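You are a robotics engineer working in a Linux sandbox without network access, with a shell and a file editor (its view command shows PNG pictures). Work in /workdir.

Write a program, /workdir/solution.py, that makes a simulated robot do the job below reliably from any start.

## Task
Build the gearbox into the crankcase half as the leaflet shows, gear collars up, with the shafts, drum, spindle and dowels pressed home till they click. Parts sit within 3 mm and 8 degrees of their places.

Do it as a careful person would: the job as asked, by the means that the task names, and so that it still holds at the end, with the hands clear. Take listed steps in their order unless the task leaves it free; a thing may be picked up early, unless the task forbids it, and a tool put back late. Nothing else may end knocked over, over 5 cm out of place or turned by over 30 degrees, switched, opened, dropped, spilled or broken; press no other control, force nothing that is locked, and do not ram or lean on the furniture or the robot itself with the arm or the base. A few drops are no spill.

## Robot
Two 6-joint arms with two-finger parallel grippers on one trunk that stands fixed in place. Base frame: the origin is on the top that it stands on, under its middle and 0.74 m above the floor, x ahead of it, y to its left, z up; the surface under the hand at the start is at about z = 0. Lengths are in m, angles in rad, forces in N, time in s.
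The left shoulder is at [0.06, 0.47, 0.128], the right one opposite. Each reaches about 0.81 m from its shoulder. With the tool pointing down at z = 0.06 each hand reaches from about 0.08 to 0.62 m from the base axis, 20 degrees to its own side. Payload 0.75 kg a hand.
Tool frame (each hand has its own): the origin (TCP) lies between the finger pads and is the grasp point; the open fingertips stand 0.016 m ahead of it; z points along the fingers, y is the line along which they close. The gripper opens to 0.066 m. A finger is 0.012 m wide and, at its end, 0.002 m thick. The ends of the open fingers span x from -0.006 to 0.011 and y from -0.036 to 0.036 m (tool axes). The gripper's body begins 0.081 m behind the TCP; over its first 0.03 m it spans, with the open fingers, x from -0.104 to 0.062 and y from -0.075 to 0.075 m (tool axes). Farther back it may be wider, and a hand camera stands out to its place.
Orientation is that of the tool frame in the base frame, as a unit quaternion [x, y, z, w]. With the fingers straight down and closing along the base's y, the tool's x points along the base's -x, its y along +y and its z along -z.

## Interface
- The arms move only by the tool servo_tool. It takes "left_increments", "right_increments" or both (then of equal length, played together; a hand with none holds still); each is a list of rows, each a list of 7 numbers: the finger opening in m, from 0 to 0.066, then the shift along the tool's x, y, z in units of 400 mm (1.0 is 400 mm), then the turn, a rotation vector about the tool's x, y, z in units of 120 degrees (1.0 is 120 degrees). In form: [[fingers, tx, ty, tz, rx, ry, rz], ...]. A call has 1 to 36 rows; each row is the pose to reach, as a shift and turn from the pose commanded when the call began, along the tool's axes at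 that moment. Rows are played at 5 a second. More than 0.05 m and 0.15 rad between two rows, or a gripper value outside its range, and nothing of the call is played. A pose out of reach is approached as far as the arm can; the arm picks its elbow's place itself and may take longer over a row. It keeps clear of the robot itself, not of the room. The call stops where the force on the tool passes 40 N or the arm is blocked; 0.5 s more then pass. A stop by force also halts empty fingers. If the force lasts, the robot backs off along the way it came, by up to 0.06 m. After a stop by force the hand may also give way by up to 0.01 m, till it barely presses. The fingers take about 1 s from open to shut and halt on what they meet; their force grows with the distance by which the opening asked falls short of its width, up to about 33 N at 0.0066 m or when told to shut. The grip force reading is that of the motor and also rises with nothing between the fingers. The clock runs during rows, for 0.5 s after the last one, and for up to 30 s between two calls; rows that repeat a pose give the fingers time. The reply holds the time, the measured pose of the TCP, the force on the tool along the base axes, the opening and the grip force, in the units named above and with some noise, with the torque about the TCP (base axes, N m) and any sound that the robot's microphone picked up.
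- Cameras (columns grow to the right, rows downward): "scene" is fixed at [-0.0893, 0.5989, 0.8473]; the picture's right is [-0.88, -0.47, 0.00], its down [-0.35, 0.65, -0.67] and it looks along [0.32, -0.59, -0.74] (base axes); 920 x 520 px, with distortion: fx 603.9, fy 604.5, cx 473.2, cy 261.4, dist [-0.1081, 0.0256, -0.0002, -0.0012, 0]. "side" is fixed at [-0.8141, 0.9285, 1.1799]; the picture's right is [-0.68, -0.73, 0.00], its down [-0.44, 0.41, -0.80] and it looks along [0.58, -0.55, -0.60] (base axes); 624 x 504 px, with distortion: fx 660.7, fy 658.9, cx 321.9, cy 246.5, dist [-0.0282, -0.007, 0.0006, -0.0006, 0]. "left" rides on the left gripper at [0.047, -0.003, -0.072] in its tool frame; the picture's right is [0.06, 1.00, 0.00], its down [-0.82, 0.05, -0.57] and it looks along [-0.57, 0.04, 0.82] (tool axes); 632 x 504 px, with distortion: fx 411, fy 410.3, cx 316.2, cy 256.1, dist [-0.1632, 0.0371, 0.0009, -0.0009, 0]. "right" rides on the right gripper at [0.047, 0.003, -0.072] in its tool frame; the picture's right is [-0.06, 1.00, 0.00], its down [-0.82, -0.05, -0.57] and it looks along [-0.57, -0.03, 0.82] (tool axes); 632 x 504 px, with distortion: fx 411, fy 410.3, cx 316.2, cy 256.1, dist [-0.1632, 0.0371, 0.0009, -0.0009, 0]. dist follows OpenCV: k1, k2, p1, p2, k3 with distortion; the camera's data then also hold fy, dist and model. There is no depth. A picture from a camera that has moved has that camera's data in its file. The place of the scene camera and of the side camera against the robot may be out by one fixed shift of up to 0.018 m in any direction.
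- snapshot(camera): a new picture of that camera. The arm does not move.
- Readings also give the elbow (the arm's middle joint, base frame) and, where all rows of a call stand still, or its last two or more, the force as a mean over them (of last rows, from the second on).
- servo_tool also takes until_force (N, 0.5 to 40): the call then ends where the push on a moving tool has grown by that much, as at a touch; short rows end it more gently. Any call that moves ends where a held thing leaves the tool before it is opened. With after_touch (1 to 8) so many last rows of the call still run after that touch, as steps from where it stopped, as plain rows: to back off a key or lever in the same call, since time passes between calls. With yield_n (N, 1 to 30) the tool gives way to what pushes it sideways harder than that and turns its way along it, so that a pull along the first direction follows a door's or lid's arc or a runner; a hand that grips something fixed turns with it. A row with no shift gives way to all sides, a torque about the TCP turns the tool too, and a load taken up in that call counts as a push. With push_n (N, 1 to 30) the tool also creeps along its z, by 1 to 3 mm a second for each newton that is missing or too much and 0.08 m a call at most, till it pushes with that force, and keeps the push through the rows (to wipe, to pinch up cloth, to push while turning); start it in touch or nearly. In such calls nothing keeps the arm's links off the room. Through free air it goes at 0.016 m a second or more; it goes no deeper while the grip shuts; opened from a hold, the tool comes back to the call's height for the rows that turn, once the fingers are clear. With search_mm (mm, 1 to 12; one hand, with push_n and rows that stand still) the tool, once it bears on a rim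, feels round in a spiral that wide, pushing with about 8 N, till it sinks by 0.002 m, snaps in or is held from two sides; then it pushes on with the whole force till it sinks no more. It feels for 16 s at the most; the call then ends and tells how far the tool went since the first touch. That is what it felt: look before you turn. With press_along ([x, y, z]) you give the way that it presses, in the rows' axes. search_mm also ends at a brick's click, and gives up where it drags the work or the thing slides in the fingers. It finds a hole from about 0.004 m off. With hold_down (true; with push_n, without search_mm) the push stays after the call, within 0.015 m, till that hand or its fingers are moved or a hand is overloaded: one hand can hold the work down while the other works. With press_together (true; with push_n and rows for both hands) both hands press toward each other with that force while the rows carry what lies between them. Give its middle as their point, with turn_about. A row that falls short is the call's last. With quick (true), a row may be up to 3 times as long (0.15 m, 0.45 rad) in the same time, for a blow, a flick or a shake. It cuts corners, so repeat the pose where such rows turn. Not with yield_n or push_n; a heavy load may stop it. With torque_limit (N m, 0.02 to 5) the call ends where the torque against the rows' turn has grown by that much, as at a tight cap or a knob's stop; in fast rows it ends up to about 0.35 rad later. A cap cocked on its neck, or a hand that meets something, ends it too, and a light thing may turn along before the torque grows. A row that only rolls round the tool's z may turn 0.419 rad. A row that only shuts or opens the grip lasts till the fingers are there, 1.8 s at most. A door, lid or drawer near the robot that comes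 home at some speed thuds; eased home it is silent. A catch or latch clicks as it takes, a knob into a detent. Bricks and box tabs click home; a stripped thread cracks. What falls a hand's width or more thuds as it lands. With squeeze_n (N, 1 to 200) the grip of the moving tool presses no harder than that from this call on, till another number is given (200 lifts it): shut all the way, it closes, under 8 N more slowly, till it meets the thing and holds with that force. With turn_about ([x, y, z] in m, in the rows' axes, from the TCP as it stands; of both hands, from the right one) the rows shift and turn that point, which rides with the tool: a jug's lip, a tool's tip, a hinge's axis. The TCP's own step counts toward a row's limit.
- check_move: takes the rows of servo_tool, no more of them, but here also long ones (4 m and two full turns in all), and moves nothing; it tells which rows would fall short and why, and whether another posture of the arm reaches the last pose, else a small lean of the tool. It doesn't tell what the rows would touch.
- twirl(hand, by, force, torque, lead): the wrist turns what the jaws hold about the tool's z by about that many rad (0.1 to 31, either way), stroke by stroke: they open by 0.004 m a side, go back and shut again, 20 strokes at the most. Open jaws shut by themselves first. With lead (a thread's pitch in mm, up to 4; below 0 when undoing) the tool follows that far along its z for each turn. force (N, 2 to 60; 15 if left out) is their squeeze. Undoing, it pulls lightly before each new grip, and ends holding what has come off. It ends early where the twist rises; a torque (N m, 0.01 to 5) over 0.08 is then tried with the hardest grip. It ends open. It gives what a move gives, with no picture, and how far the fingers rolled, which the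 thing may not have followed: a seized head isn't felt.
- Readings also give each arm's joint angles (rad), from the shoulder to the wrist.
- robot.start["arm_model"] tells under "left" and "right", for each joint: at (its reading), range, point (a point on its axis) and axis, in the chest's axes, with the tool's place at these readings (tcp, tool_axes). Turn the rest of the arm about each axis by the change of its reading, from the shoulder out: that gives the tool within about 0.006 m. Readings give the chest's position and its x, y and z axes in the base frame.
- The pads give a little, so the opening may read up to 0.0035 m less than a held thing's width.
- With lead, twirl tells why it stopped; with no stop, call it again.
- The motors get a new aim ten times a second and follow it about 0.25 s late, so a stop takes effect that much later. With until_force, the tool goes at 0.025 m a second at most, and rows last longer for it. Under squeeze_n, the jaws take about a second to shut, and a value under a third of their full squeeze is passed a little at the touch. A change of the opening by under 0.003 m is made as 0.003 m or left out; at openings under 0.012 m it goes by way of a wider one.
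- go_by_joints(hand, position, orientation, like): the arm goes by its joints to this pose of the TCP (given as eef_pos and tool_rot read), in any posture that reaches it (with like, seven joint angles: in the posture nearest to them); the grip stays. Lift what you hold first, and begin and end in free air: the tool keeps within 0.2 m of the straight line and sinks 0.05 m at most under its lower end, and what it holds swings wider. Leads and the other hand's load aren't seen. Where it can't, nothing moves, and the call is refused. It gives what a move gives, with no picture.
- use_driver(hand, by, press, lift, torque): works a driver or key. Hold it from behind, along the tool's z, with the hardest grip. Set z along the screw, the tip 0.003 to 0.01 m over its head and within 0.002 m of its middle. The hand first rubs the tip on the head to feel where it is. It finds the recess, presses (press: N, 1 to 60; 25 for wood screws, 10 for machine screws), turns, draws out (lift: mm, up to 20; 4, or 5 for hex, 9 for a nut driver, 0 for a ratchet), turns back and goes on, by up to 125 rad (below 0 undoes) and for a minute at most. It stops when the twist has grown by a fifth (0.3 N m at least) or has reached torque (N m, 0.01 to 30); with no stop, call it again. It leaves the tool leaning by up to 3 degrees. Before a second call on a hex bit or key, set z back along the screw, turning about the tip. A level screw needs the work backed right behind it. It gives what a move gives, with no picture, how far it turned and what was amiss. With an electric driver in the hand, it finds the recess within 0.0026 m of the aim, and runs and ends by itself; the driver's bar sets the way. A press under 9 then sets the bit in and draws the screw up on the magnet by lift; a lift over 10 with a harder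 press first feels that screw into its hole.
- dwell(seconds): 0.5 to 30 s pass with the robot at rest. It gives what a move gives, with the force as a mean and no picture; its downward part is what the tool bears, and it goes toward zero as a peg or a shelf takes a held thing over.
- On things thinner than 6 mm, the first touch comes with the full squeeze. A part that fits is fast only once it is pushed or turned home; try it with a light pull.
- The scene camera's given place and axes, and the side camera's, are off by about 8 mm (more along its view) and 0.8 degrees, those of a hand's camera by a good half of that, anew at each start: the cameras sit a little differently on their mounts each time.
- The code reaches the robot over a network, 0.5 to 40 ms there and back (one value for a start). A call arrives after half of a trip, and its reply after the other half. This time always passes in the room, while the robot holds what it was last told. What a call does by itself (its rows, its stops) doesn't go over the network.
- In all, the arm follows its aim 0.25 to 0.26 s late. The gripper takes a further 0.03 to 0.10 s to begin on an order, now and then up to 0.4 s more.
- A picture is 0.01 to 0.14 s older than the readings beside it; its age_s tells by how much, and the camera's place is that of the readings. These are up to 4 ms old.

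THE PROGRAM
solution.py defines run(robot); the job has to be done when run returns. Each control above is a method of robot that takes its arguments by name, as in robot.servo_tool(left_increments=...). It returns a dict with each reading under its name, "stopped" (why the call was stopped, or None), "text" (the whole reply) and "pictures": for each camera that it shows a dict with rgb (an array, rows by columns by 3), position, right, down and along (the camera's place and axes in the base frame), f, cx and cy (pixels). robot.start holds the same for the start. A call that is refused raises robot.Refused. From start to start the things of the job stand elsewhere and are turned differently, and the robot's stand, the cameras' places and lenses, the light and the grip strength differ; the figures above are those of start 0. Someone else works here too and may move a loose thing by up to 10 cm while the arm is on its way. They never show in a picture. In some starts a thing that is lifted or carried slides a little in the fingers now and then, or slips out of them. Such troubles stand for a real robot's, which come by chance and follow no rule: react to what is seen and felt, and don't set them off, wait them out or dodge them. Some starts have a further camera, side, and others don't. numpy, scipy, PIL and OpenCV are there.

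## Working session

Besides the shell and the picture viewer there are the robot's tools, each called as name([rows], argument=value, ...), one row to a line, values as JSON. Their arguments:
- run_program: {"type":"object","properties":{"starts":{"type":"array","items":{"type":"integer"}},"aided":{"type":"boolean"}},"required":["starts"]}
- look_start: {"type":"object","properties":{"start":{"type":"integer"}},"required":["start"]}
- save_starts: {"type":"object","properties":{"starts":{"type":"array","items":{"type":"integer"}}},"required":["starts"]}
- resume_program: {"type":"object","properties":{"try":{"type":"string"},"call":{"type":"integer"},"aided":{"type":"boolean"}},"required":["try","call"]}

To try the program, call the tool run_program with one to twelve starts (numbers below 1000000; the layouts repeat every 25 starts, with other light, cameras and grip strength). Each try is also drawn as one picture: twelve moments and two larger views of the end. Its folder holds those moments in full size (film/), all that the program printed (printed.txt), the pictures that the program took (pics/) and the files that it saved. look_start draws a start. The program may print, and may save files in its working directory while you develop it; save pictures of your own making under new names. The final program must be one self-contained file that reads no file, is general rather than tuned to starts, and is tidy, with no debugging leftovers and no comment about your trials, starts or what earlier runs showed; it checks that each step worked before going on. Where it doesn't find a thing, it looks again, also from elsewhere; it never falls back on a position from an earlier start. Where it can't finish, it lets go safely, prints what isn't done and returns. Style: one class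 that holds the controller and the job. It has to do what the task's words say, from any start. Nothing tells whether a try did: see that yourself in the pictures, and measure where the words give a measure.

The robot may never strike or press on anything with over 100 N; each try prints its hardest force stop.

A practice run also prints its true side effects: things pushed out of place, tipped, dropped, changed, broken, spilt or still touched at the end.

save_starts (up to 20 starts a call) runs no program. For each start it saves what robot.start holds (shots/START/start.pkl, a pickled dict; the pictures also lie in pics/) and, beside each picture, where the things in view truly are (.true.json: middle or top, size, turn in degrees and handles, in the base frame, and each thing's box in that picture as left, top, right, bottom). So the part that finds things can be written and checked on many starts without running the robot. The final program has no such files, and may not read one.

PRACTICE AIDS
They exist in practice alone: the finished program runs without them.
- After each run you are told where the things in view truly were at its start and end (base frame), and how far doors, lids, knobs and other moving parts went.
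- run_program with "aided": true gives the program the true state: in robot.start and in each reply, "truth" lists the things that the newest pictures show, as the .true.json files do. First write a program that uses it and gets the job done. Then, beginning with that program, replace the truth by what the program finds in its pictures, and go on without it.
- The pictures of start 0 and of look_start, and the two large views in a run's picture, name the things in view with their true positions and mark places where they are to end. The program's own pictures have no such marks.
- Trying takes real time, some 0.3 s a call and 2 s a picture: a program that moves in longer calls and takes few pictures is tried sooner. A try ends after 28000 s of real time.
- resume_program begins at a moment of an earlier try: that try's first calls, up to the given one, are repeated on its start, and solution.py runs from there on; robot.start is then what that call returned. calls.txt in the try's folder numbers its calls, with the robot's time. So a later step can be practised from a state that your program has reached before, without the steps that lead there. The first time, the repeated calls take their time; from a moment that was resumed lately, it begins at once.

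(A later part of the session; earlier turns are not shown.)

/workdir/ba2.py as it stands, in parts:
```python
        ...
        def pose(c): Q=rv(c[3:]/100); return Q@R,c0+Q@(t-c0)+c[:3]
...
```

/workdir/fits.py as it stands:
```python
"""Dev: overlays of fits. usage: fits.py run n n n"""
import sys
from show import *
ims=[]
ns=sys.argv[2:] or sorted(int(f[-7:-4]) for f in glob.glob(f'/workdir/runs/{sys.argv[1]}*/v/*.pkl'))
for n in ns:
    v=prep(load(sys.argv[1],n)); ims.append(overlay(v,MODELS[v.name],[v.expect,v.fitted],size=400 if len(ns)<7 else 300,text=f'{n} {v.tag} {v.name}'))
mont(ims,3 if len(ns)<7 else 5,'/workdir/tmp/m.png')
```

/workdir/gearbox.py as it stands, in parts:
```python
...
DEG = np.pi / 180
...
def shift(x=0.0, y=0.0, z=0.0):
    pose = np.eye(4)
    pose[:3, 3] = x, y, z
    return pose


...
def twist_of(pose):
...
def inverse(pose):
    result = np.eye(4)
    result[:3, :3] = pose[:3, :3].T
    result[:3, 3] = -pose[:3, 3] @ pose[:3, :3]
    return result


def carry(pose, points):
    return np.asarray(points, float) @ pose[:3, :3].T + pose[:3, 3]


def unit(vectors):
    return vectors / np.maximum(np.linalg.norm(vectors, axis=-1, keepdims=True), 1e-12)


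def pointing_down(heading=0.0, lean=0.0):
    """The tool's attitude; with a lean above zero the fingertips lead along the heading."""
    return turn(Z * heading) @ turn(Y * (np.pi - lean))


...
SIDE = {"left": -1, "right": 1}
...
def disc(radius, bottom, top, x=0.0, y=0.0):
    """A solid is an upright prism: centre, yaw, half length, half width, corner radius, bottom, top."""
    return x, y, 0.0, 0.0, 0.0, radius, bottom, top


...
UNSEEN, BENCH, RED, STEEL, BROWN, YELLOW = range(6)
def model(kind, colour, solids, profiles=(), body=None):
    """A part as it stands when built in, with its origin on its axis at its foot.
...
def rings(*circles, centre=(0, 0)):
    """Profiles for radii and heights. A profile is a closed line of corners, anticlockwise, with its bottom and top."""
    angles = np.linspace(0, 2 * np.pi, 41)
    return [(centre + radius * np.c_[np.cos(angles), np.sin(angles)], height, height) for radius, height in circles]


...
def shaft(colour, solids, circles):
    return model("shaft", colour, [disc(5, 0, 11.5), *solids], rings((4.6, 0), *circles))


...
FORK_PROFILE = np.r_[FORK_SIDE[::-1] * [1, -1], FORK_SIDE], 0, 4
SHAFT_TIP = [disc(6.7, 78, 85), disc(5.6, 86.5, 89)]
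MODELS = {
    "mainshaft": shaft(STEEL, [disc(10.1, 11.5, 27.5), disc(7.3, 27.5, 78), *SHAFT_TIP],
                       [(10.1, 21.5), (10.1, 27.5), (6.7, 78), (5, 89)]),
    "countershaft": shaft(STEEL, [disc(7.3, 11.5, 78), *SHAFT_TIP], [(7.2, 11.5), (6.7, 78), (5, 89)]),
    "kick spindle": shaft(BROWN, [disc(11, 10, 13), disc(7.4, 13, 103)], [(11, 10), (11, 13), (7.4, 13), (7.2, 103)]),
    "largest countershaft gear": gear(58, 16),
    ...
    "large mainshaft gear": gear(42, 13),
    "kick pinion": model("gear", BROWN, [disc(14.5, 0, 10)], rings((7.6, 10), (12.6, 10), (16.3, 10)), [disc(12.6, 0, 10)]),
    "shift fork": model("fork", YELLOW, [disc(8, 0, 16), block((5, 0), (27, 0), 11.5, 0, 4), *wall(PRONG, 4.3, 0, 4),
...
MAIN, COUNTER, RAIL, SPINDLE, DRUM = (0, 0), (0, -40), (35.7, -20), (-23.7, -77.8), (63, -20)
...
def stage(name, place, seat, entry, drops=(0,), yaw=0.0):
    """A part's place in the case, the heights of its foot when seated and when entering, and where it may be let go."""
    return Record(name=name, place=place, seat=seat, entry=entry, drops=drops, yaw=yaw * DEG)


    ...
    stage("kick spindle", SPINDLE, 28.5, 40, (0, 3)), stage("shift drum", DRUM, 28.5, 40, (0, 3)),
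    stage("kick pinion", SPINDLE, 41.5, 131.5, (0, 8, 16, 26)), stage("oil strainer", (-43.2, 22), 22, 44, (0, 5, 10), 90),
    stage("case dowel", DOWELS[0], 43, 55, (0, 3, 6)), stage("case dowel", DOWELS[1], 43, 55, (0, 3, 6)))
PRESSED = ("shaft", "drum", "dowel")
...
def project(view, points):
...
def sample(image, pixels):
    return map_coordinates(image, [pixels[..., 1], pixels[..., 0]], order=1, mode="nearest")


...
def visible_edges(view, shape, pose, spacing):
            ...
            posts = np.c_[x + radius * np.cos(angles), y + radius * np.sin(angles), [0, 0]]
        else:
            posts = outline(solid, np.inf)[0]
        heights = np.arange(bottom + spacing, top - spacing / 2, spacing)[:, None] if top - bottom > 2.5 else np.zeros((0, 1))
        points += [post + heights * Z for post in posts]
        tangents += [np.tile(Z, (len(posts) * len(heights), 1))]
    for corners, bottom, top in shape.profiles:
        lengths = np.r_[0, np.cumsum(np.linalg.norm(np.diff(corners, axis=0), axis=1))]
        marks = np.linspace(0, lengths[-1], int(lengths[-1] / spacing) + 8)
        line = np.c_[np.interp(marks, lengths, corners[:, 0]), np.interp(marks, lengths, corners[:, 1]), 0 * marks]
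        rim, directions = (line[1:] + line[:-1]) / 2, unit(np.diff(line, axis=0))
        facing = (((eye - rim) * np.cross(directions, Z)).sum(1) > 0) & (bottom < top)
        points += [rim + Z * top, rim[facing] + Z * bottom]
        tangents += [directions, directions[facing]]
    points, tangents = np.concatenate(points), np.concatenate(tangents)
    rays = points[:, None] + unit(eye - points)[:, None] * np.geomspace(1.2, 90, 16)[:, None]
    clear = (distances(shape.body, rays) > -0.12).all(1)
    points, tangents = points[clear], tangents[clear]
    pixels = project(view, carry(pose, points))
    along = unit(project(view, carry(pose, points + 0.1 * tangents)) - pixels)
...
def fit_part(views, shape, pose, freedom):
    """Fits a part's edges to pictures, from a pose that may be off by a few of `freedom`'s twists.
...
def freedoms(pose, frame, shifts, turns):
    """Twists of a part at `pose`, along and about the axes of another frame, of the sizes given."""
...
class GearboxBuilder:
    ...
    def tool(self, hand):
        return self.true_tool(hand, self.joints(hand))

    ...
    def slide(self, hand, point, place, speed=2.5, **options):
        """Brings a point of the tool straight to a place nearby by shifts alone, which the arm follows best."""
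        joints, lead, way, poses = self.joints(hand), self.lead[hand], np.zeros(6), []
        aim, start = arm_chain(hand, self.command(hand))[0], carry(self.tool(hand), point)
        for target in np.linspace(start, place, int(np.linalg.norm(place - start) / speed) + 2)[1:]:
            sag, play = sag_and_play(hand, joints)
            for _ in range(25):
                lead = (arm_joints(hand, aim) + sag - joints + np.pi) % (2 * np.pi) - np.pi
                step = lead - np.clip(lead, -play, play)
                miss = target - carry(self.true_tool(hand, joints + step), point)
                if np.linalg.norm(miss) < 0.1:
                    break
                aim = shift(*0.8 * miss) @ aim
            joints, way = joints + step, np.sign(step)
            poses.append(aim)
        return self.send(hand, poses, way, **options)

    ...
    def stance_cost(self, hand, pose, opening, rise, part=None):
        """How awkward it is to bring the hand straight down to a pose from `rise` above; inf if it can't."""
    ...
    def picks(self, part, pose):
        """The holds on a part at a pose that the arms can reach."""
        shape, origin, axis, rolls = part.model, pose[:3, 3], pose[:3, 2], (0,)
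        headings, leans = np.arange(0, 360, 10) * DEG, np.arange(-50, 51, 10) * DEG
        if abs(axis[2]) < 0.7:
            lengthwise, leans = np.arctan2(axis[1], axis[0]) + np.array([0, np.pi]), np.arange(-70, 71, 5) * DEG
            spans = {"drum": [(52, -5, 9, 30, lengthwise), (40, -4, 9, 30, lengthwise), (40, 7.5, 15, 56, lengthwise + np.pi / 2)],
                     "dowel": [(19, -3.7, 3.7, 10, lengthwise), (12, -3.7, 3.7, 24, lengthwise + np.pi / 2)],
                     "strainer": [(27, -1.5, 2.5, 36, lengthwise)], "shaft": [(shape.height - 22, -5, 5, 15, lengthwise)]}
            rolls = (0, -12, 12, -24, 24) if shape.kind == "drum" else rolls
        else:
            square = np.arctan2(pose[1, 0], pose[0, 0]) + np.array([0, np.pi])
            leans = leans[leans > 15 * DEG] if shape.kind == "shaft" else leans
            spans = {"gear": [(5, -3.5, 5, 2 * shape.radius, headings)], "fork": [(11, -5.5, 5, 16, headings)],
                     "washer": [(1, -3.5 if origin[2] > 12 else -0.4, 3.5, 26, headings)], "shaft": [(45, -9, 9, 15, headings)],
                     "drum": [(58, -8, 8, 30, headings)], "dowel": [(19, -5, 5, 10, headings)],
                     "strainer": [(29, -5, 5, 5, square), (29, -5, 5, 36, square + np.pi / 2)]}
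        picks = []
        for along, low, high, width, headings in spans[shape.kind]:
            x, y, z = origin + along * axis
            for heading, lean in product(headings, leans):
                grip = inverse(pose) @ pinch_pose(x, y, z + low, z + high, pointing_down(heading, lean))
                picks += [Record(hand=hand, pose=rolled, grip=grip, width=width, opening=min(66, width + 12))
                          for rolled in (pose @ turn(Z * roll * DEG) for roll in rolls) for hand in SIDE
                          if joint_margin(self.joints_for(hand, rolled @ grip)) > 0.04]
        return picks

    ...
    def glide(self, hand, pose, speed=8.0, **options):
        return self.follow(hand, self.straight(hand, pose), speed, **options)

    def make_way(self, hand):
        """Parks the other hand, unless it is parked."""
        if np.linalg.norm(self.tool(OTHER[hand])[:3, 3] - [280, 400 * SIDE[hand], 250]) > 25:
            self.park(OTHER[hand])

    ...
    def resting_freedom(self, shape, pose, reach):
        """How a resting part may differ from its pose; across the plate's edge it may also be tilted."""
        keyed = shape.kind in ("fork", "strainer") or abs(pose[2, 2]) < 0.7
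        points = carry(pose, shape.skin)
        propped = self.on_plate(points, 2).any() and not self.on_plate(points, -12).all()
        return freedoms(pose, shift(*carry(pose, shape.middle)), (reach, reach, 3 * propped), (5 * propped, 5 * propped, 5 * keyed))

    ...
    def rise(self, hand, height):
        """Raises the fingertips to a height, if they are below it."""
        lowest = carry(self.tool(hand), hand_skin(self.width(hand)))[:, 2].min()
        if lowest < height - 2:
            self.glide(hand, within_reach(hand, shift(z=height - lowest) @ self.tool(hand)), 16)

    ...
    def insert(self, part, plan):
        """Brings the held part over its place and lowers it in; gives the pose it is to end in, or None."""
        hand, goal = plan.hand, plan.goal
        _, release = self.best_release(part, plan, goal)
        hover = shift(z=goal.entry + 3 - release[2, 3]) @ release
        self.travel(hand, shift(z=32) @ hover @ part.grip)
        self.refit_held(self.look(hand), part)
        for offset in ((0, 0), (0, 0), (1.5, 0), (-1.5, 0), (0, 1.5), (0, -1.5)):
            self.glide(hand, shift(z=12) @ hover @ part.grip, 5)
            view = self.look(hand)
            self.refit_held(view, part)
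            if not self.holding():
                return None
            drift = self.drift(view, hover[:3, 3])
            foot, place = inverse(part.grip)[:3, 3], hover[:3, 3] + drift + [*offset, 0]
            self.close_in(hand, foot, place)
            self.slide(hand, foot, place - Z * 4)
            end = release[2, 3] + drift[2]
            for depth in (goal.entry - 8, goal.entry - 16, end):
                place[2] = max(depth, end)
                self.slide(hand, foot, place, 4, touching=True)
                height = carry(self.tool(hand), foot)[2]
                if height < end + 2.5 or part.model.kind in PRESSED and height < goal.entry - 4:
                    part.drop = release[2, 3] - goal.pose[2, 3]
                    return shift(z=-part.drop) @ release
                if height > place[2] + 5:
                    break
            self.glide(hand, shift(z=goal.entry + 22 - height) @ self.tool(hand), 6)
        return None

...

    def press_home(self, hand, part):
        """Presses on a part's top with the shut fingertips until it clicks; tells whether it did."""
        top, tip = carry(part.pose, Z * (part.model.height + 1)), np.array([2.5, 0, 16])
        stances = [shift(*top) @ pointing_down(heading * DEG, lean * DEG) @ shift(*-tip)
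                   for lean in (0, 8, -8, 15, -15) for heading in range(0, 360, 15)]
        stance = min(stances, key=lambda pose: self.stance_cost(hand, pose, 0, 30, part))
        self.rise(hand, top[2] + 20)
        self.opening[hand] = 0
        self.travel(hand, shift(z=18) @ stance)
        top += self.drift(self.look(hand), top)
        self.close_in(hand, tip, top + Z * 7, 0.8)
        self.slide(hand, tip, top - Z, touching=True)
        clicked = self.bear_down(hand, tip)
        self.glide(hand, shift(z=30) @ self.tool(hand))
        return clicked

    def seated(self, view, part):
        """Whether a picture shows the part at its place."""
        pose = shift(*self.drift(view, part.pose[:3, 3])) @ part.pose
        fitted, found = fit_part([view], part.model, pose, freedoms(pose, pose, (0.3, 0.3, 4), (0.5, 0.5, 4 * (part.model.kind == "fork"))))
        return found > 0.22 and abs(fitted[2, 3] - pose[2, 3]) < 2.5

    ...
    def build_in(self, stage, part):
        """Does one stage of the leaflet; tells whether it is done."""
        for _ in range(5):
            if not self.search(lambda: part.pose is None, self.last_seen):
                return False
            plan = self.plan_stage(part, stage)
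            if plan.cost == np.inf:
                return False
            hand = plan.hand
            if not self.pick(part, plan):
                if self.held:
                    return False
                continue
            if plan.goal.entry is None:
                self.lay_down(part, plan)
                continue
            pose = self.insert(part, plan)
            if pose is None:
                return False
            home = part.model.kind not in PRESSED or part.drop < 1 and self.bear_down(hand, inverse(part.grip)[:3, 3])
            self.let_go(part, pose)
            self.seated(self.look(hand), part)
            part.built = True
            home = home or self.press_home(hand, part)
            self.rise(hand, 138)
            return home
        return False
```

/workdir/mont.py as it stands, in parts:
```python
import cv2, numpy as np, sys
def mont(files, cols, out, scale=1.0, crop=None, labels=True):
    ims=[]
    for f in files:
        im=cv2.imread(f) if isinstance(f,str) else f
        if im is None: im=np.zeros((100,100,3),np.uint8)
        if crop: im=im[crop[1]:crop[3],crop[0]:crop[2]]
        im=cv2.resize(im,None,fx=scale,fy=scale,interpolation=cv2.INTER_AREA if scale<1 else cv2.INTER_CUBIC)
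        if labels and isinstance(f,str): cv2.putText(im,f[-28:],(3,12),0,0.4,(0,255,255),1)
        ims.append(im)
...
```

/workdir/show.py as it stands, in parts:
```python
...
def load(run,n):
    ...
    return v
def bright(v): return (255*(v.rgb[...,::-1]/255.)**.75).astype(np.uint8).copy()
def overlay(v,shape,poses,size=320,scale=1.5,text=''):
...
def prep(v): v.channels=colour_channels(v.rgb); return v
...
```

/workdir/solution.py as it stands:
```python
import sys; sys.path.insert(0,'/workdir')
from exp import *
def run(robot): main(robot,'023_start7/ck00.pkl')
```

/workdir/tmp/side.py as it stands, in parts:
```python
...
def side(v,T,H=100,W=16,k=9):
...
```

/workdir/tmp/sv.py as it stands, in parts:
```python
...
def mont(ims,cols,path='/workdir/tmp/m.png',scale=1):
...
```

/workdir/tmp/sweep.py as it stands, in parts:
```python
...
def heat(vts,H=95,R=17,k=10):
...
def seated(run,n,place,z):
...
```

View /workdir/tmp/m.png

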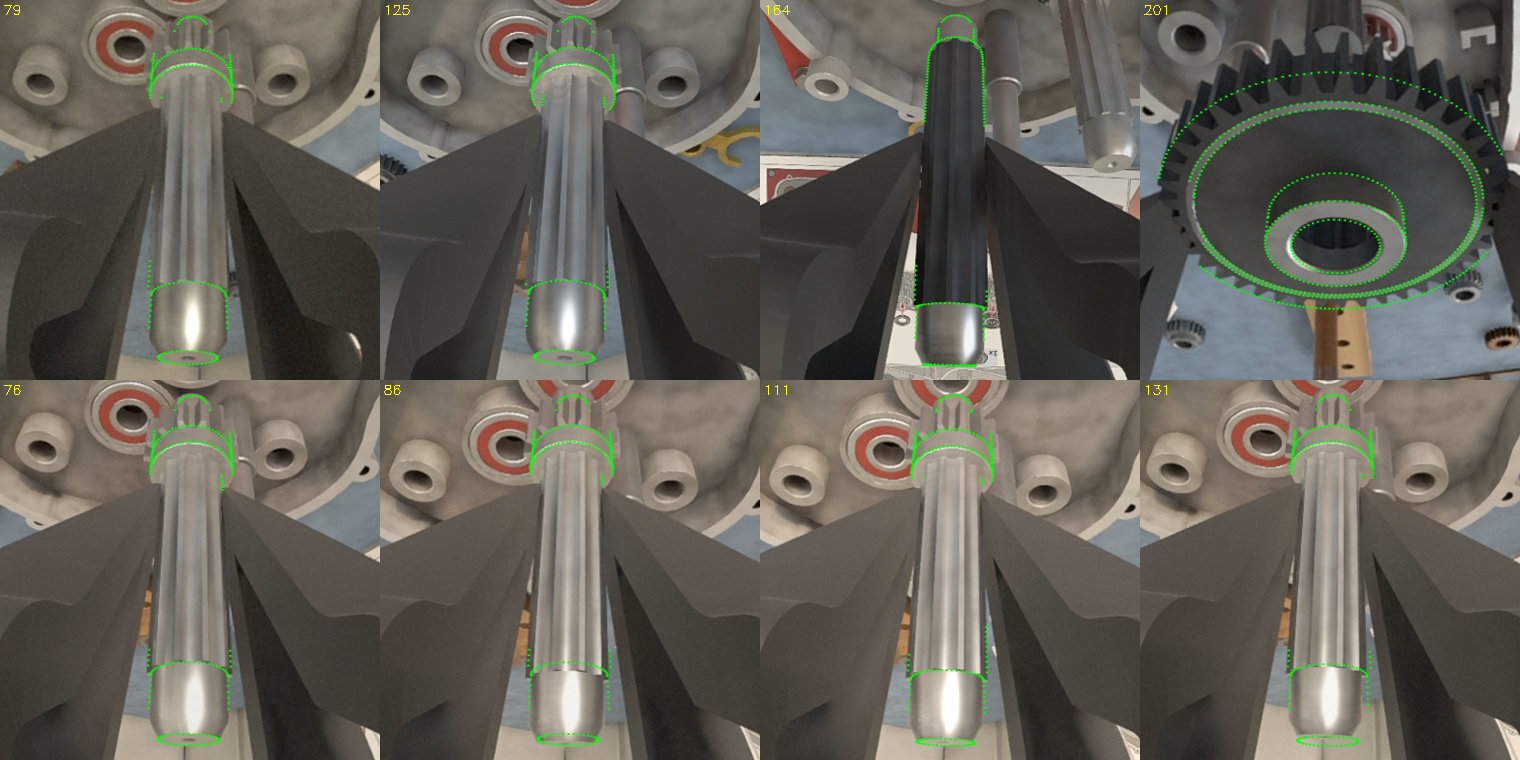

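```bash
cd /workdir; python3 fits.py 024_start7 537 562 588 579 352 264
```

```text
(no output)
```

View /workdir/tmp/m.png

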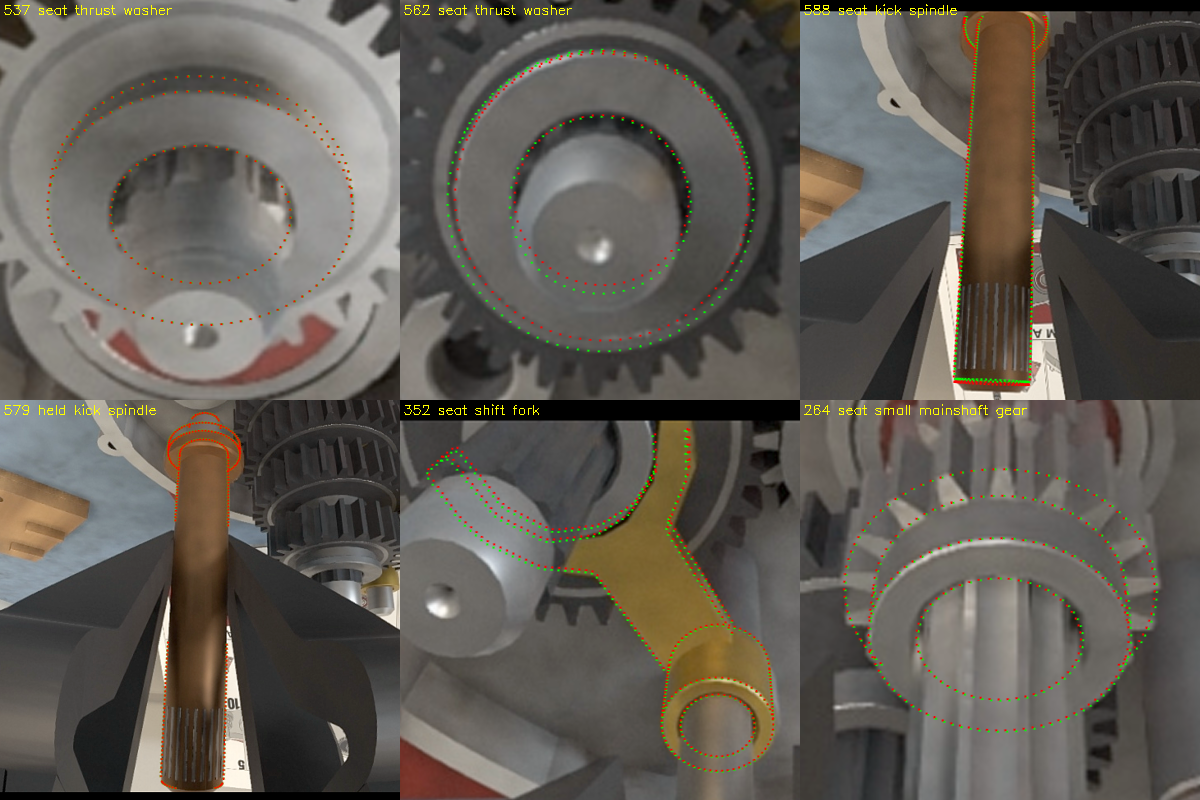

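```bash
cd /workdir; python3 - <<'E'
s=open('gearbox.py').read()
def rep(a,b,n=1):
    global s
    assert s.count(a)>=1,a
    s=s.replace(a,b)
rep('''        for target in np.linspace(start, place, int(np.linalg.norm(place - start) / speed) + 2)[1:]:''',
    '''        for target in np.linspace(start, place, min(int(np.linalg.norm(place - start) / speed) + 2, 30))[1:]:''')
rep('''"shaft": [(45, -9, 9, 15, headings)],''','''"shaft": [(shape.height - 44, -9, 9, 15, headings)],''')
rep('''                if height < end + 2.5 or part.model.kind in PRESSED and height < goal.entry - 4:''',
    '''                if height < goal.entry - 4 and (height < end + 5 or part.model.kind in PRESSED):''')
rep('''    def press_home(self, hand, part):''','''    def press_home(self, part):''')
rep('''        stances = [shift(*top) @ pointing_down(heading * DEG, lean * DEG) @ shift(*-tip)
                   for lean in (0, 8, -8, 15, -15) for heading in range(0, 360, 15)]
        stance = min(stances, key=lambda pose: self.stance_cost(hand, pose, 0, 30, part))
        self.rise(hand, top[2] + 20)
''','''        stances = [(hand, shift(*top) @ pointing_down(heading * DEG, lean * DEG) @ shift(*-tip))
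                   for lean in (0, 8, -8, 15, -15, 25) for heading in range(0, 360, 15) for hand in SIDE]
        hand, stance = min(stances, key=lambda option: self.stance_cost(*option, 0, 30, part) + 2 * (option[0] != part.hand))
        self.make_way(hand)
''')
rep('''        self.glide(hand, shift(z=30) @ self.tool(hand))
        return clicked''','''        self.rise(hand, 145)
        return clicked''')
rep('''        fitted, found = fit_part([view], part.model, pose, freedoms(pose, pose, (0.3, 0.3, 4), (0.5, 0.5, 4 * (part.model.kind == "fork"))))
        return found > 0.22 and abs(fitted[2, 3] - pose[2, 3]) < 2.5''','''        fitted, found = fit_part([view], part.model, pose, freedoms(pose, pose, (0.3, 0.3, 0.5), (0.5, 0.5, 3)))
        return found > 0.22 and abs(fitted[2, 3] - pose[2, 3]) < 2.5''')
rep('''            home = home or self.press_home(hand, part)
            self.rise(hand, 138)
            return home''','''            self.rise(hand, 145)
            return home or self.press_home(part)''')
open('gearbox.py','w').write(s)
E
grep "checkpoint 1[0-9]" runs/024_start7/log.txt; tail -3 runs/024_start7/calls.txt | cut -c1-100; sed -i "s/main(robot.*/main(robot,'024_start7\/ck13.pkl')/" solution.py
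```

```text
[483 383s] == checkpoint 10
[513 417s] == checkpoint 11
[538 450s] == checkpoint 12
[563 479s] == checkpoint 13
589 1047.2 s servo_tool
590 1050.0 s servo_tool
591 1050.0 s snapshot
```

resume_program(try="024_start7", call=563, aided=true)

```text
start 7: the program ran to its end; ended at 1219 s after 113 calls; force stops 0; side effects: none; picture: runs/025_start7/film.png
truly, at the start (base frame, m): largest countershaft gear middle [0.228, -0.274, 0.008], turned -101.0 degrees; large countershaft gear middle [0.328, -0.31, 0.008], turned -46.0 degrees; small countershaft gear middle [0.211, -0.154, 0.008], turned -91.0 degrees; smallest countershaft gear middle [0.349, -0.214, 0.007], turned 118.0 degrees; small mainshaft gear middle [0.349, 0.237, 0.008], turned 74.0 degrees; medium mainshaft gear middle [0.595, 0.254, 0.008], turned 15.0 degrees; large mainshaft gear middle [0.262, 0.139, 0.007], turned -82.0 degrees; kick pinion middle [0.319, 0.343, 0.005], turned -36.0 degrees; shift fork middle [0.075, 0.166, 0.008], turned 20.0 degrees; shift fork middle [0.516, -0.056, 0.008], turned 15.0 degrees; thrust washer middle [0.47, -0.249, 0.025], turned -59.0 degrees; thrust washer middle [0.498, -0.297, 0.025], turned -59.0 degrees; oil strainer middle [0.463, -0.328, 0.033], turned -59.0 degrees; mainshaft middle [0.468, 0.335, 0.051], turned -100.0 degrees; countershaft middle [0.46, 0.286, 0.051], turned -100.0 degrees; shift drum middle [0.285, 0.26, 0.015], turned 55.0 degrees
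truly, at the end (base frame, m): largest countershaft gear middle [0.375, -0.04, 0.048], turned 138.0 degrees; large countershaft gear middle [0.375, -0.04, 0.064], turned 125.0 degrees; small countershaft gear middle [0.375, -0.04, 0.08], turned 156.0 degrees; smallest countershaft gear middle [0.35, -0.215, 0.007], turned 121.0 degrees; small mainshaft gear middle [0.375, 0.0, 0.064], turned -174.0 degrees; medium mainshaft gear middle [0.576, 0.253, 0.008], turned 19.0 degrees; large mainshaft gear middle [0.262, 0.139, 0.007], turned -82.0 degrees; kick pinion middle [0.319, 0.343, 0.005], turned -36.0 degrees; shift fork middle [0.394, -0.03, 0.074], turned -151.0 degrees; shift fork middle [0.394, -0.01, 0.09], turned 150.0 degrees; thrust washer middle [0.375, -0.04, 0.089], turned 148.0 degrees; thrust washer middle [0.375, -0.002, 0.113], turned 154.0 degrees; oil strainer middle [0.466, -0.328, 0.033], turned -58.0 degrees; mainshaft middle [0.375, 0.0, 0.073], turned 121.0 degrees; countershaft middle [0.375, -0.04, 0.073], turned 69.0 degrees; shift drum middle [0.438, -0.02, 0.068], turned 63.0 degrees
FAILED 15 kick pinion
```

```bash
cd /workdir; cut -c1-150 runs/025_start7/log.txt | grep -v "close_in\|checkpoint\|fingers [1-9]" | sed 's/  */ /g' | head -130
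```

```text
[563 0s] plan kick spindle [444.1 175.6 58. ] cost 5.2 left (30, 30) to [353.5 -79.2 28.4] 0s
[566 6s] rest moved [ 0.8 -0.5 -1. ] rot [ 0. 0. -0.] tilt 0.0 found 0.61 
[568 8s] rest moved [ 1.2 0.2 -0.1] rot [ 0. -0. -0.] tilt 0.0 found 0.55 
[573 10s] fingers 0 -> 13.8 tool moved [-0.2 -0.7 0.3]
[575 12s] held moved [-1.6 -1.6 2.4] rot [ 0.1 3.1 -0.1] tilt 3.2 found 0.51 w 13.8
[577 15s] held moved [-0.2 0.1 -0.1] rot [ 0. 0.6 -0. ] tilt 0.6 found 0.49 w 13.8
[579 17s] held moved [-0.5 0.2 -0. ] rot [ 0.2 1.7 -0.1] tilt 1.3 found 0.52 w 13.8
[579 18s] drift [-0.6 0.1 0.3] 0.33
[585 22s] slide to z 39.3 miss [ 0. -0.2 1. ] F [ 2. -3. 2.]
[586 23s] slide to z 32.0 miss [-0.6 -1.8 1.5] F [ 3. -7. 7.]
[587 24s] push [-24.9 -79.6 33.3] F [ 2. -2. 8.]
[588 25s] push [-24.9 -79.6 32.5] F [ 0. 2. 13.]
[589 26s] push [-25. -79.1 32.2] F [ 4. -9. 20.]
[590 27s] push [-25.1 -78.5 30.1] F [ 5. -11. 25.]
[591 27s] push [-26.3 -77.7 26.6] F [ 6. -9. 28.]
[595 30s] drift [-0.8 0.1 0.3] 0.32
[595 31s] seat moved [ 0.2 0.1 -0.5] rot [-0. 0.1 0. ] tilt 0.1 found 0.50 OK
[598 35s] drift [0.2 0. 0. ] 0.50
[601 37s] slide to z 131.4 miss [ 1.5 -0.6 5.2] F [ 3. -7. 2.]
[602 37s] push [-22.2 -76.9 135. ] F [ 1. -3. 7.]
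[603 38s] <servo_tool> None | heard: snap
[603 38s] push [-22.2 -78. 133.9] F [-1. 2. 17.]
[605 44s] plan shift drum [288.2 258.5 15. ] cost 9.4 left (-125, 35) to [440.3 -21.6 28.4] 5s
[607 47s] rest moved [0.9 0.5 0.3] rot [ 0.5 -0. 0.7] tilt 90.0 found 0.77 truth-fit [-4.6 1.4 -0.3] tilt 90 yaw 55 
[609 48s] rest moved [-0.6 -1.1 -0.1] rot [-0.1 -0. -0.2] tilt 90.0 found 0.62 truth-fit [-3.9 2.4 -0.2] tilt 90 yaw 55 
[615 51s] fingers 0 -> 29.1 tool moved [0.2 0. 0.1]
[617 52s] held moved [-0.7 -0.3 0.2] rot [0.2 0.4 0.2] tilt 90.0 found 0.72 truth-fit [-4.2 1.4 0.3] tilt 90 yaw -30 w 29.1
[620 57s] held moved [0.1 0.3 0.3] rot [-0. -0.1 0. ] tilt 0.2 found 0.68 truth-fit [-3.2 1.3 0.9] tilt 0 yaw 63 w 29.1
[622 59s] held moved [ 0. 0. -0.] rot [ 0. -0. 0.] tilt 0.2 found 0.65 truth-fit [-3. 1.6 0.3] tilt 0 yaw 63 w 29.1
[622 60s] drift [ 0.5 0.2 -0.8] 0.25
[631 65s] slide to z 38.2 miss [ 0.7 -0.6 -0.2] F [ 0. -0. 0.]
[632 66s] slide to z 32.0 miss [ 0.6 -0.7 5.5] F [ 4. -2. 5.]
[635 69s] held moved [-0. -0.1 -0. ] rot [0. 0.1 0. ] tilt 0.5 found 0.63 truth-fit [-2.3 1. 0.6] tilt 0 yaw 63 w 29.1
[635 70s] drift [ 0. 0. -0.] 0.24
[639 72s] slide to z 39.0 miss [-0.7 0.3 -0.5] F [ 9. -6. -2.]
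[640 73s] slide to z 32.0 miss [0.2 0.1 3.8] F [-1. 1. 0.]
[641 74s] push [ 63.4 -19.5 32.3] F [ 1. -2. 2.]
[642 74s] push [ 63.6 -19.1 27.9] F [-1. -0. 14.]
[643 75s] <servo_tool> None | heard: snap
[643 75s] push [ 64.4 -20. 27.1] F [ 4. -3. 24.]
[647 79s] drift [ 0.6 0.4 -0.6] 0.26
[647 79s] seat moved [-0. 0. -0.4] rot [0. 0.2 0.1] tilt 0.2 found 0.68 truth-fit [-2.9 1. 0.6] tilt 0 yaw 63 OK
[648 88s] plan kick pinion [321.8 341.6 5. ] cost 9.6 left (-10, -10) to [200. 140. 0.] 8s
[650 92s] rest moved [0. 0. 0.] rot [0. 0. 0.] tilt 0.0 found 0.20 truth-fit [-2.8 1.4 0. ] tilt 0 yaw -36 MISSING
[654 94s] look_down 322.0 342.0 250 left missing ['kick pinion']
[654 101s] plan kick pinion [322.8 341.4 5. ] cost 11.7 left (-40, -20) to [160. -20. 0.] 7s
[656 105s] rest moved [0. 0. 0.] rot [0. 0. 0.] tilt 0.0 found 0.19 truth-fit [-3.8 1.6 0. ] tilt 0 yaw -36 MISSING
[660 107s] look_down 322.0 342.0 250 left missing ['kick pinion']
[660 116s] plan kick pinion [322.6 341.2 5. ] cost 11.7 left (-40, -20) to [160. -20. 0.] 9s
[662 120s] rest moved [0. 0. 0.] rot [0. 0. 0.] tilt 0.0 found 0.18 truth-fit [-3.6 1.8 0. ] tilt 0 yaw -36 MISSING
[666 122s] look_down 322.0 342.0 250 left missing ['kick pinion']
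[666 132s] plan kick pinion [322.8 341.2 5. ] cost 11.7 left (-40, -20) to [160. -20. 0.] 9s
[668 135s] rest moved [0. 0. 0.] rot [0. 0. 0.] tilt 0.0 found 0.17 truth-fit [-3.8 1.8 0. ] tilt 0 yaw -36 MISSING
[672 137s] look_down 322.0 342.0 250 left missing ['kick pinion']
[672 146s] plan kick pinion [322.8 341.3 5. ] cost 11.7 left (-40, -20) to [160. -20. 0.] 9s
[674 150s] rest moved [0. 0. 0.] rot [0. 0. 0.] tilt 0.0 found 0.17 truth-fit [-3.8 1.7 0. ] tilt 0 yaw -36 MISSING
[676 151s] FAILED 15 kick pinion
```

```bash
cd /workdir; cp runs/024_start7/ck13.pkl runs/025_start7/ck00.pkl; python3 - <<'E'
import sys; sys.path.insert(0,'/workdir/tmp')
from sweep import *
r='025_start7'
V=[seated(r,n,SPINDLE,28.5) for n in (620,622,635,647)]+[seated(r,595,SPINDLE,29.5),seated('025_start7',595,SPINDLE,29.5)]
ims=[side(v,T,112,k=8) for v,T in V[:5]]
v=prep(load(r,579)); ims.append(side(v,v.fitted,112,k=8))
a=np.hstack(ims)
P=[prep(load(r,n)) for n in (650,656)]
b=np.vstack([overlay(v,MODELS['kick pinion'],[v.expect],size=a.shape[0]//2) for v in P])
cv2.imwrite('/workdir/tmp/m.png',np.hstack([a[:len(b)],b]))
E
```

```text
(no output)
```

View /workdir/tmp/m.png

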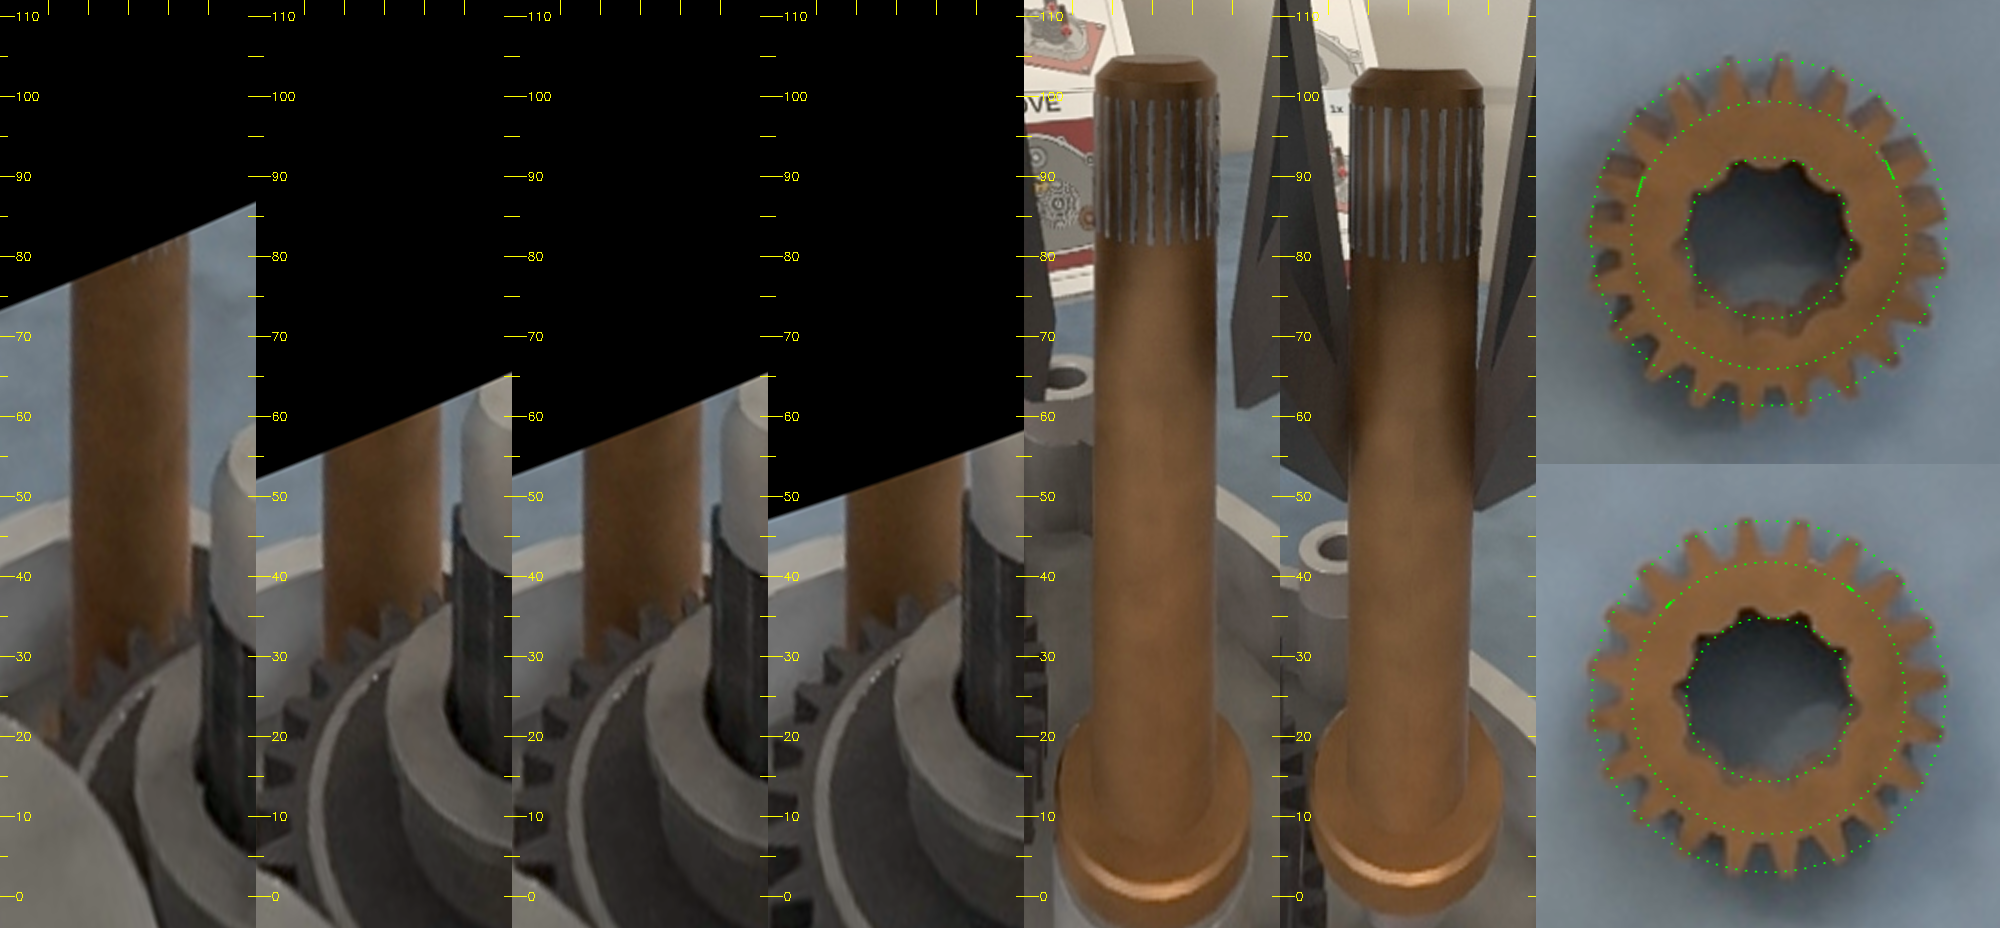

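```bash
cd /workdir; python3 - <<'E'
import sys; sys.path.insert(0,'/workdir/tmp')
from sweep import *
r='025_start7'; out=[]
for n in (650,656):
    v=prep(load(r,n)); M=MODELS['kick pinion']; T,f=fit_part([v],M,v.expect,freedoms(v.expect,np.eye(4),(1,1,0),(0,0,0)))
    rs=np.arange(18,6,-1/14); a=np.arange(0,360,.2)*DEG
    px=project(v,carry(T,rs[:,None,None]*np.c_[np.cos(a),np.sin(a),0*a]+Z*10)).astype(np.float32)
    im=cv2.remap(bright(v),px[...,0],px[...,1],cv2.INTER_CUBIC); B=sample(v.channels['blue'],px)
    for rr in (15,8):
        F=np.fft.rfft(B[np.argmin(abs(rs-rr))]); k=np.argmax(abs(F[5:40]))+5; print(rr,k,-np.angle(F[k])/k/DEG)
    for rr in range(7,18): cv2.putText(im,str(rr),(0,int((18-rr)*14)+4),0,.35,(0,255,255),1)
    out.append(im)
cv2.imwrite('/workdir/tmp/m2.png',np.vstack(out))
import pickle,shutil
shutil.copy('runs/025_start7/ck00.pkl','runs/024_start7/ck00.pkl')
heat([[seated('025_start7',595,SPINDLE,29.5),seated('024_start7',588,SPINDLE,29.5),seated('024_start7',591,SPINDLE,29.5) if 0 else seated('025_start7',595,SPINDLE,29.5)]],H=110)
E
```

```text
15 20 -2.9943805453429775
8 7 23.17192414474946
15 20 -3.052206634403598
8 11 7.022193859623555
(z104.6 r4.2 0.68) (z102.6 r6.2 0.35) (z16.4 r12.2 0.45) (z15.0 r12.4 0.45) (z10.9 r12.1 0.49)
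```

View /workdir/tmp/m2.png

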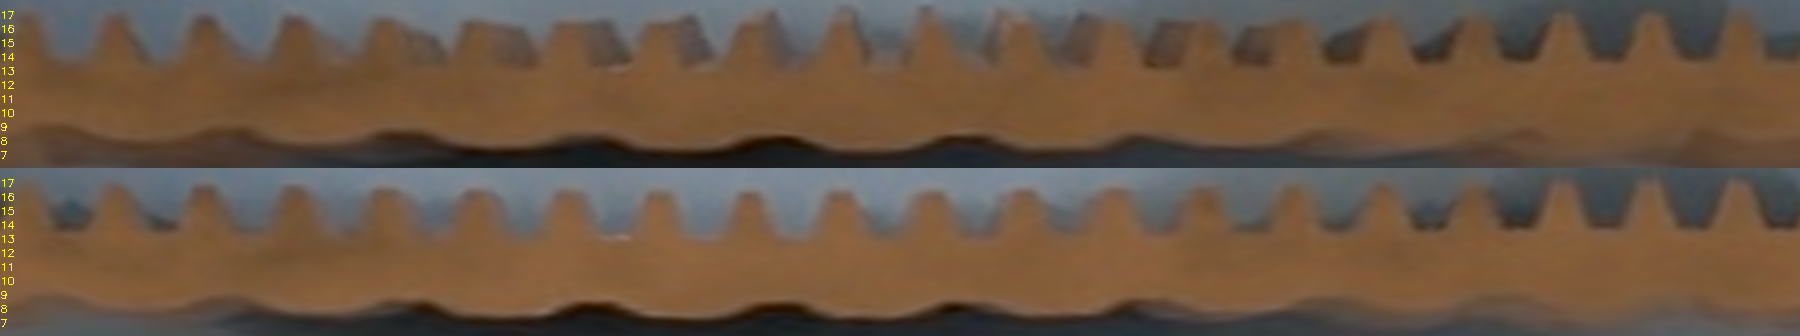

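```bash
cd /workdir; python3 - <<'E'
s=open('gearbox.py').read()
def rep(a,b,n=1):
    global s
    assert s.count(a)>=1,a
    s=s.replace(a,b)
rep('''    "kick spindle": shaft(BROWN, [disc(11, 10, 13), disc(7.4, 13, 103)], [(11, 10), (11, 13), (7.4, 13), (7.2, 103)]),''',
'''    "kick spindle": shaft(BROWN, [disc(12.2, 11.5, 15), disc(7.5, 15, 102.5), disc(5.5, 102.5, 104.5)],
                          [(12.2, 11.5), (12, 15), (7.5, 15), (7.5, 102.5), (5.5, 104.5)]),''')
rep('''rings((7.6, 10), (12.6, 10), (16.3, 10)), [disc(12.6, 0, 10)]),''','''[*rings((7.6, 10)), PINION_PROFILE], [disc(12.6, 0, 10)]),''')
rep('''SHAFT_TIP = [''','''PINION_TEETH = [(radius, (18 * tooth + flank) * DEG) for tooth in range(21)
                for radius, flank in ((13.3, -5.8), (16.4, -2.5), (16.4, 2.5), (13.3, 5.8))][:81]
PINION_PROFILE = np.array([(radius * np.cos(angle), radius * np.sin(angle)) for radius, angle in PINION_TEETH]), 10, 10
SHAFT_TIP = [''')
rep('''        marks = np.linspace(0, lengths[-1], int(lengths[-1] / spacing) + 8)
        line = np.c_[np.interp(marks, lengths, corners[:, 0]), np.interp(marks, lengths, corners[:, 1]), 0 * marks]
        rim, directions = (line[1:] + line[:-1]) / 2, unit(np.diff(line, axis=0))
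''','''        marks = np.linspace(0.2, lengths[-1] - 0.2, int(lengths[-1] / spacing) + 8)
        rim, before, after = (np.c_[np.interp(at, lengths, corners[:, 0]), np.interp(at, lengths, corners[:, 1]), 0 * at]
                              for at in (marks, marks - 0.2, marks + 0.2))
        directions = unit(after - before)
''')
rep('''        keyed = shape.kind in ("fork", "strainer") or abs(pose[2, 2]) < 0.7
''','')
rep('(5 * propped, 5 * propped, 5 * keyed))','(5 * propped, 5 * propped, 5))')
rep('''stage("kick pinion", SPINDLE, 41.5, 131.5,''','''stage("kick pinion", SPINDLE, 43.5, 133,''')
open('gearbox.py','w').write(s)
E
cat > tmp/rf.py <<'E'
import sys; sys.path.insert(0,'/workdir')
from show import *
import time
np.set_printoptions(precision=1,suppress=True)
run=sys.argv[1]
ns=sys.argv[2:] or sorted(int(f[-7:-4]) for f in glob.glob(f'/workdir/runs/{run}*/v/*.pkl'))
ims=[]
for n in ns:
    v=prep(load(run,n)); m=MODELS[v.name]; T=v.expect; t=time.time()
    if v.tag=='held': F=freedoms(T,v.tool@shift(z=10),(1.2,.4,1.2),(.5,3,.5))
    else: F=freedoms(T,shift(*carry(T,m.middle)),(2.5,2.5,1),(0,0,5))
    P,f=fit_part([v],m,T,F)
    print(n,v.tag,v.name,P[:3,3]-T[:3,3],twist_of(inverse(T)@P)[3:]/DEG,'%.2f'%f,'%.1fs'%(time.time()-t))
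    ims.append(overlay(v,m,[P],size=300,text=f'{n} {v.tag} {f:.2f}'))
mont(ims,6,'/workdir/tmp/m.png')
E
python3 tmp/rf.py 025_start7 650 656 662 566 568 579; cat tmp/det.py
```

```text
650 rest kick pinion [ 0.8 -0.3  0.6] [0. 0. 6.] 0.56 0.1s
656 rest kick pinion [-0.2 -0.1  0.7] [0.  0.  5.9] 0.64 0.1s
662 rest kick pinion [ 0.2 -0.2  0.5] [0. 0. 6.] 0.61 0.1s
566 rest kick spindle [ 1.9  0.2 -1.3] [0.  0.  0.3] 0.68 0.1s
568 rest kick spindle [1.3 0.3 0.4] [ 0.   0.  -0.5] 0.69 0.1s
579 held kick spindle [ 2.  -0.6 -1.3] [ 1.6  2.1 -0. ] 0.62 0.1s
from sv import *
import time
from show import overlay
np.set_printoptions(precision=1,suppress=True,linewidth=170)
class Rb: start={'left_width':.066,'right_width':.066}
ims=[]
for n in map(int,sys.argv[1:]):
    views,case=load(n); t=time.time(); b=GearboxBuilder(Rb); b.case=case
    truth=layout_truth(n)
    def err(name,pose):
        c=carry(pose,MODELS[name].middle); ts=[t for t in truth if t['name']==name]
        if not ts: return None
        t=min(ts,key=lambda t:np.linalg.norm(1000*np.array(t['centre'])-c)); return c-1000*np.array(t['centre'])
    b.map_bench(views)
    E=[err(p.name,p.pose) for p in b.parts if p.pose is not None]; m=np.median([e for e in E if e is not None],axis=0)
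    print(n,'t %.1f'%(time.time()-t),'offset',m,'finds',len(b.finds),'clutter',len(b.clutter[0].solids) if b.clutter else 0,'unchecked',b.unchecked.sum())
    for p in b.parts:
        if p.pose is None: print('   missing',p.name); continue
        e=err(p.name,p.pose); sc=sorted([r[0] for r in p.find.readings.values()])[::-1]
        if (e is not None and np.linalg.norm(e-m)>4) or sc[0]<1.05 or (len(sc)>1 and sc[0]-sc[1]<.15) or p.find.readings[p.name][0]<sc[0]: print('  ',p.name,None if e is None else e-m,{k:round(r[0],2) for k,r in p.find.readings.items()})
        if p.model.kind in('drum','dowel'):
            v=best_views(views,carry(p.pose,p.model.middle),40)[0]; im=overlay(v,p.model,[p.pose],size=260,text='%d %.2f'%(n,sc[0]))[...,::-1].copy()
            pts=project(v,carry(p.pose,visible_edges(v,p.model,p.pose,1.)[0])); c=(pts.min(0)+pts.max(0))/2; k=min(4,260/(np.ptp(pts,axis=0).max()+30))
            cv2.circle(im,tuple(((project(v,p.pose[:3,3])-c)*k+130).astype(int)),5,(255,0,0),-1); ims.append(im)
    for f in b.finds:
        if not any(p.find is f for p in b.parts): print('   extra',f.centre,{k:round(r[0],2) for k,r in f.readings.items()})
mont(ims,6)
```

```bash
cd /workdir; grep "checkpoint" runs/025_start7/log.txt; sed -i "s/main(robot.*/main(robot,'025_start7\/ck15.pkl')/" solution.py
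```

```text
[605 39s] == checkpoint 14
[648 80s] == checkpoint 15
```

resume_program(try="025_start7", call=648, aided=true)

```text
start 7: the program ran to its end; ended at 1530 s after 247 calls; force stops 0; side effects: none; picture: runs/026_start7/film.png
truly, at the start (base frame, m): largest countershaft gear middle [0.228, -0.274, 0.008], turned -101.0 degrees; large countershaft gear middle [0.328, -0.31, 0.008], turned -46.0 degrees; small countershaft gear middle [0.211, -0.154, 0.008], turned -91.0 degrees; smallest countershaft gear middle [0.349, -0.214, 0.007], turned 118.0 degrees; small mainshaft gear middle [0.349, 0.237, 0.008], turned 74.0 degrees; medium mainshaft gear middle [0.595, 0.254, 0.008], turned 15.0 degrees; large mainshaft gear middle [0.262, 0.139, 0.007], turned -82.0 degrees; kick pinion middle [0.319, 0.343, 0.005], turned -36.0 degrees; shift fork middle [0.075, 0.166, 0.008], turned 20.0 degrees; shift fork middle [0.516, -0.056, 0.008], turned 15.0 degrees; thrust washer middle [0.47, -0.249, 0.025], turned -59.0 degrees; thrust washer middle [0.498, -0.297, 0.025], turned -59.0 degrees; oil strainer middle [0.463, -0.328, 0.033], turned -59.0 degrees; mainshaft middle [0.468, 0.335, 0.051], turned -100.0 degrees; countershaft middle [0.46, 0.286, 0.051], turned -100.0 degrees; shift drum middle [0.285, 0.26, 0.015], turned 55.0 degrees
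truly, at the end (base frame, m): largest countershaft gear middle [0.375, -0.04, 0.048], turned 138.0 degrees; large countershaft gear middle [0.375, -0.04, 0.064], turned 125.0 degrees; small countershaft gear middle [0.375, -0.04, 0.08], turned 156.0 degrees; smallest countershaft gear middle [0.35, -0.215, 0.007], turned 121.0 degrees; small mainshaft gear middle [0.375, 0.0, 0.064], turned -174.0 degrees; medium mainshaft gear middle [0.576, 0.253, 0.008], turned 19.0 degrees; large mainshaft gear middle [0.262, 0.139, 0.007], turned -82.0 degrees; kick pinion middle [0.352, -0.078, 0.05], turned -84.0 degrees; shift fork middle [0.394, -0.03, 0.074], turned -151.0 degrees; shift fork middle [0.394, -0.01, 0.09], turned 150.0 degrees; thrust washer middle [0.375, -0.04, 0.089], turned 148.0 degrees; oil strainer middle [0.332, 0.022, 0.044], turned -89.0 degrees; mainshaft middle [0.375, 0.0, 0.073], turned 121.0 degrees; countershaft middle [0.375, -0.04, 0.073], turned 69.0 degrees; shift drum middle [0.438, -0.02, 0.068], turned 67.0 degrees; kick spindle middle [0.351, -0.078, 0.08], turned -156.0 degrees
FAILED 17 case dowel
```

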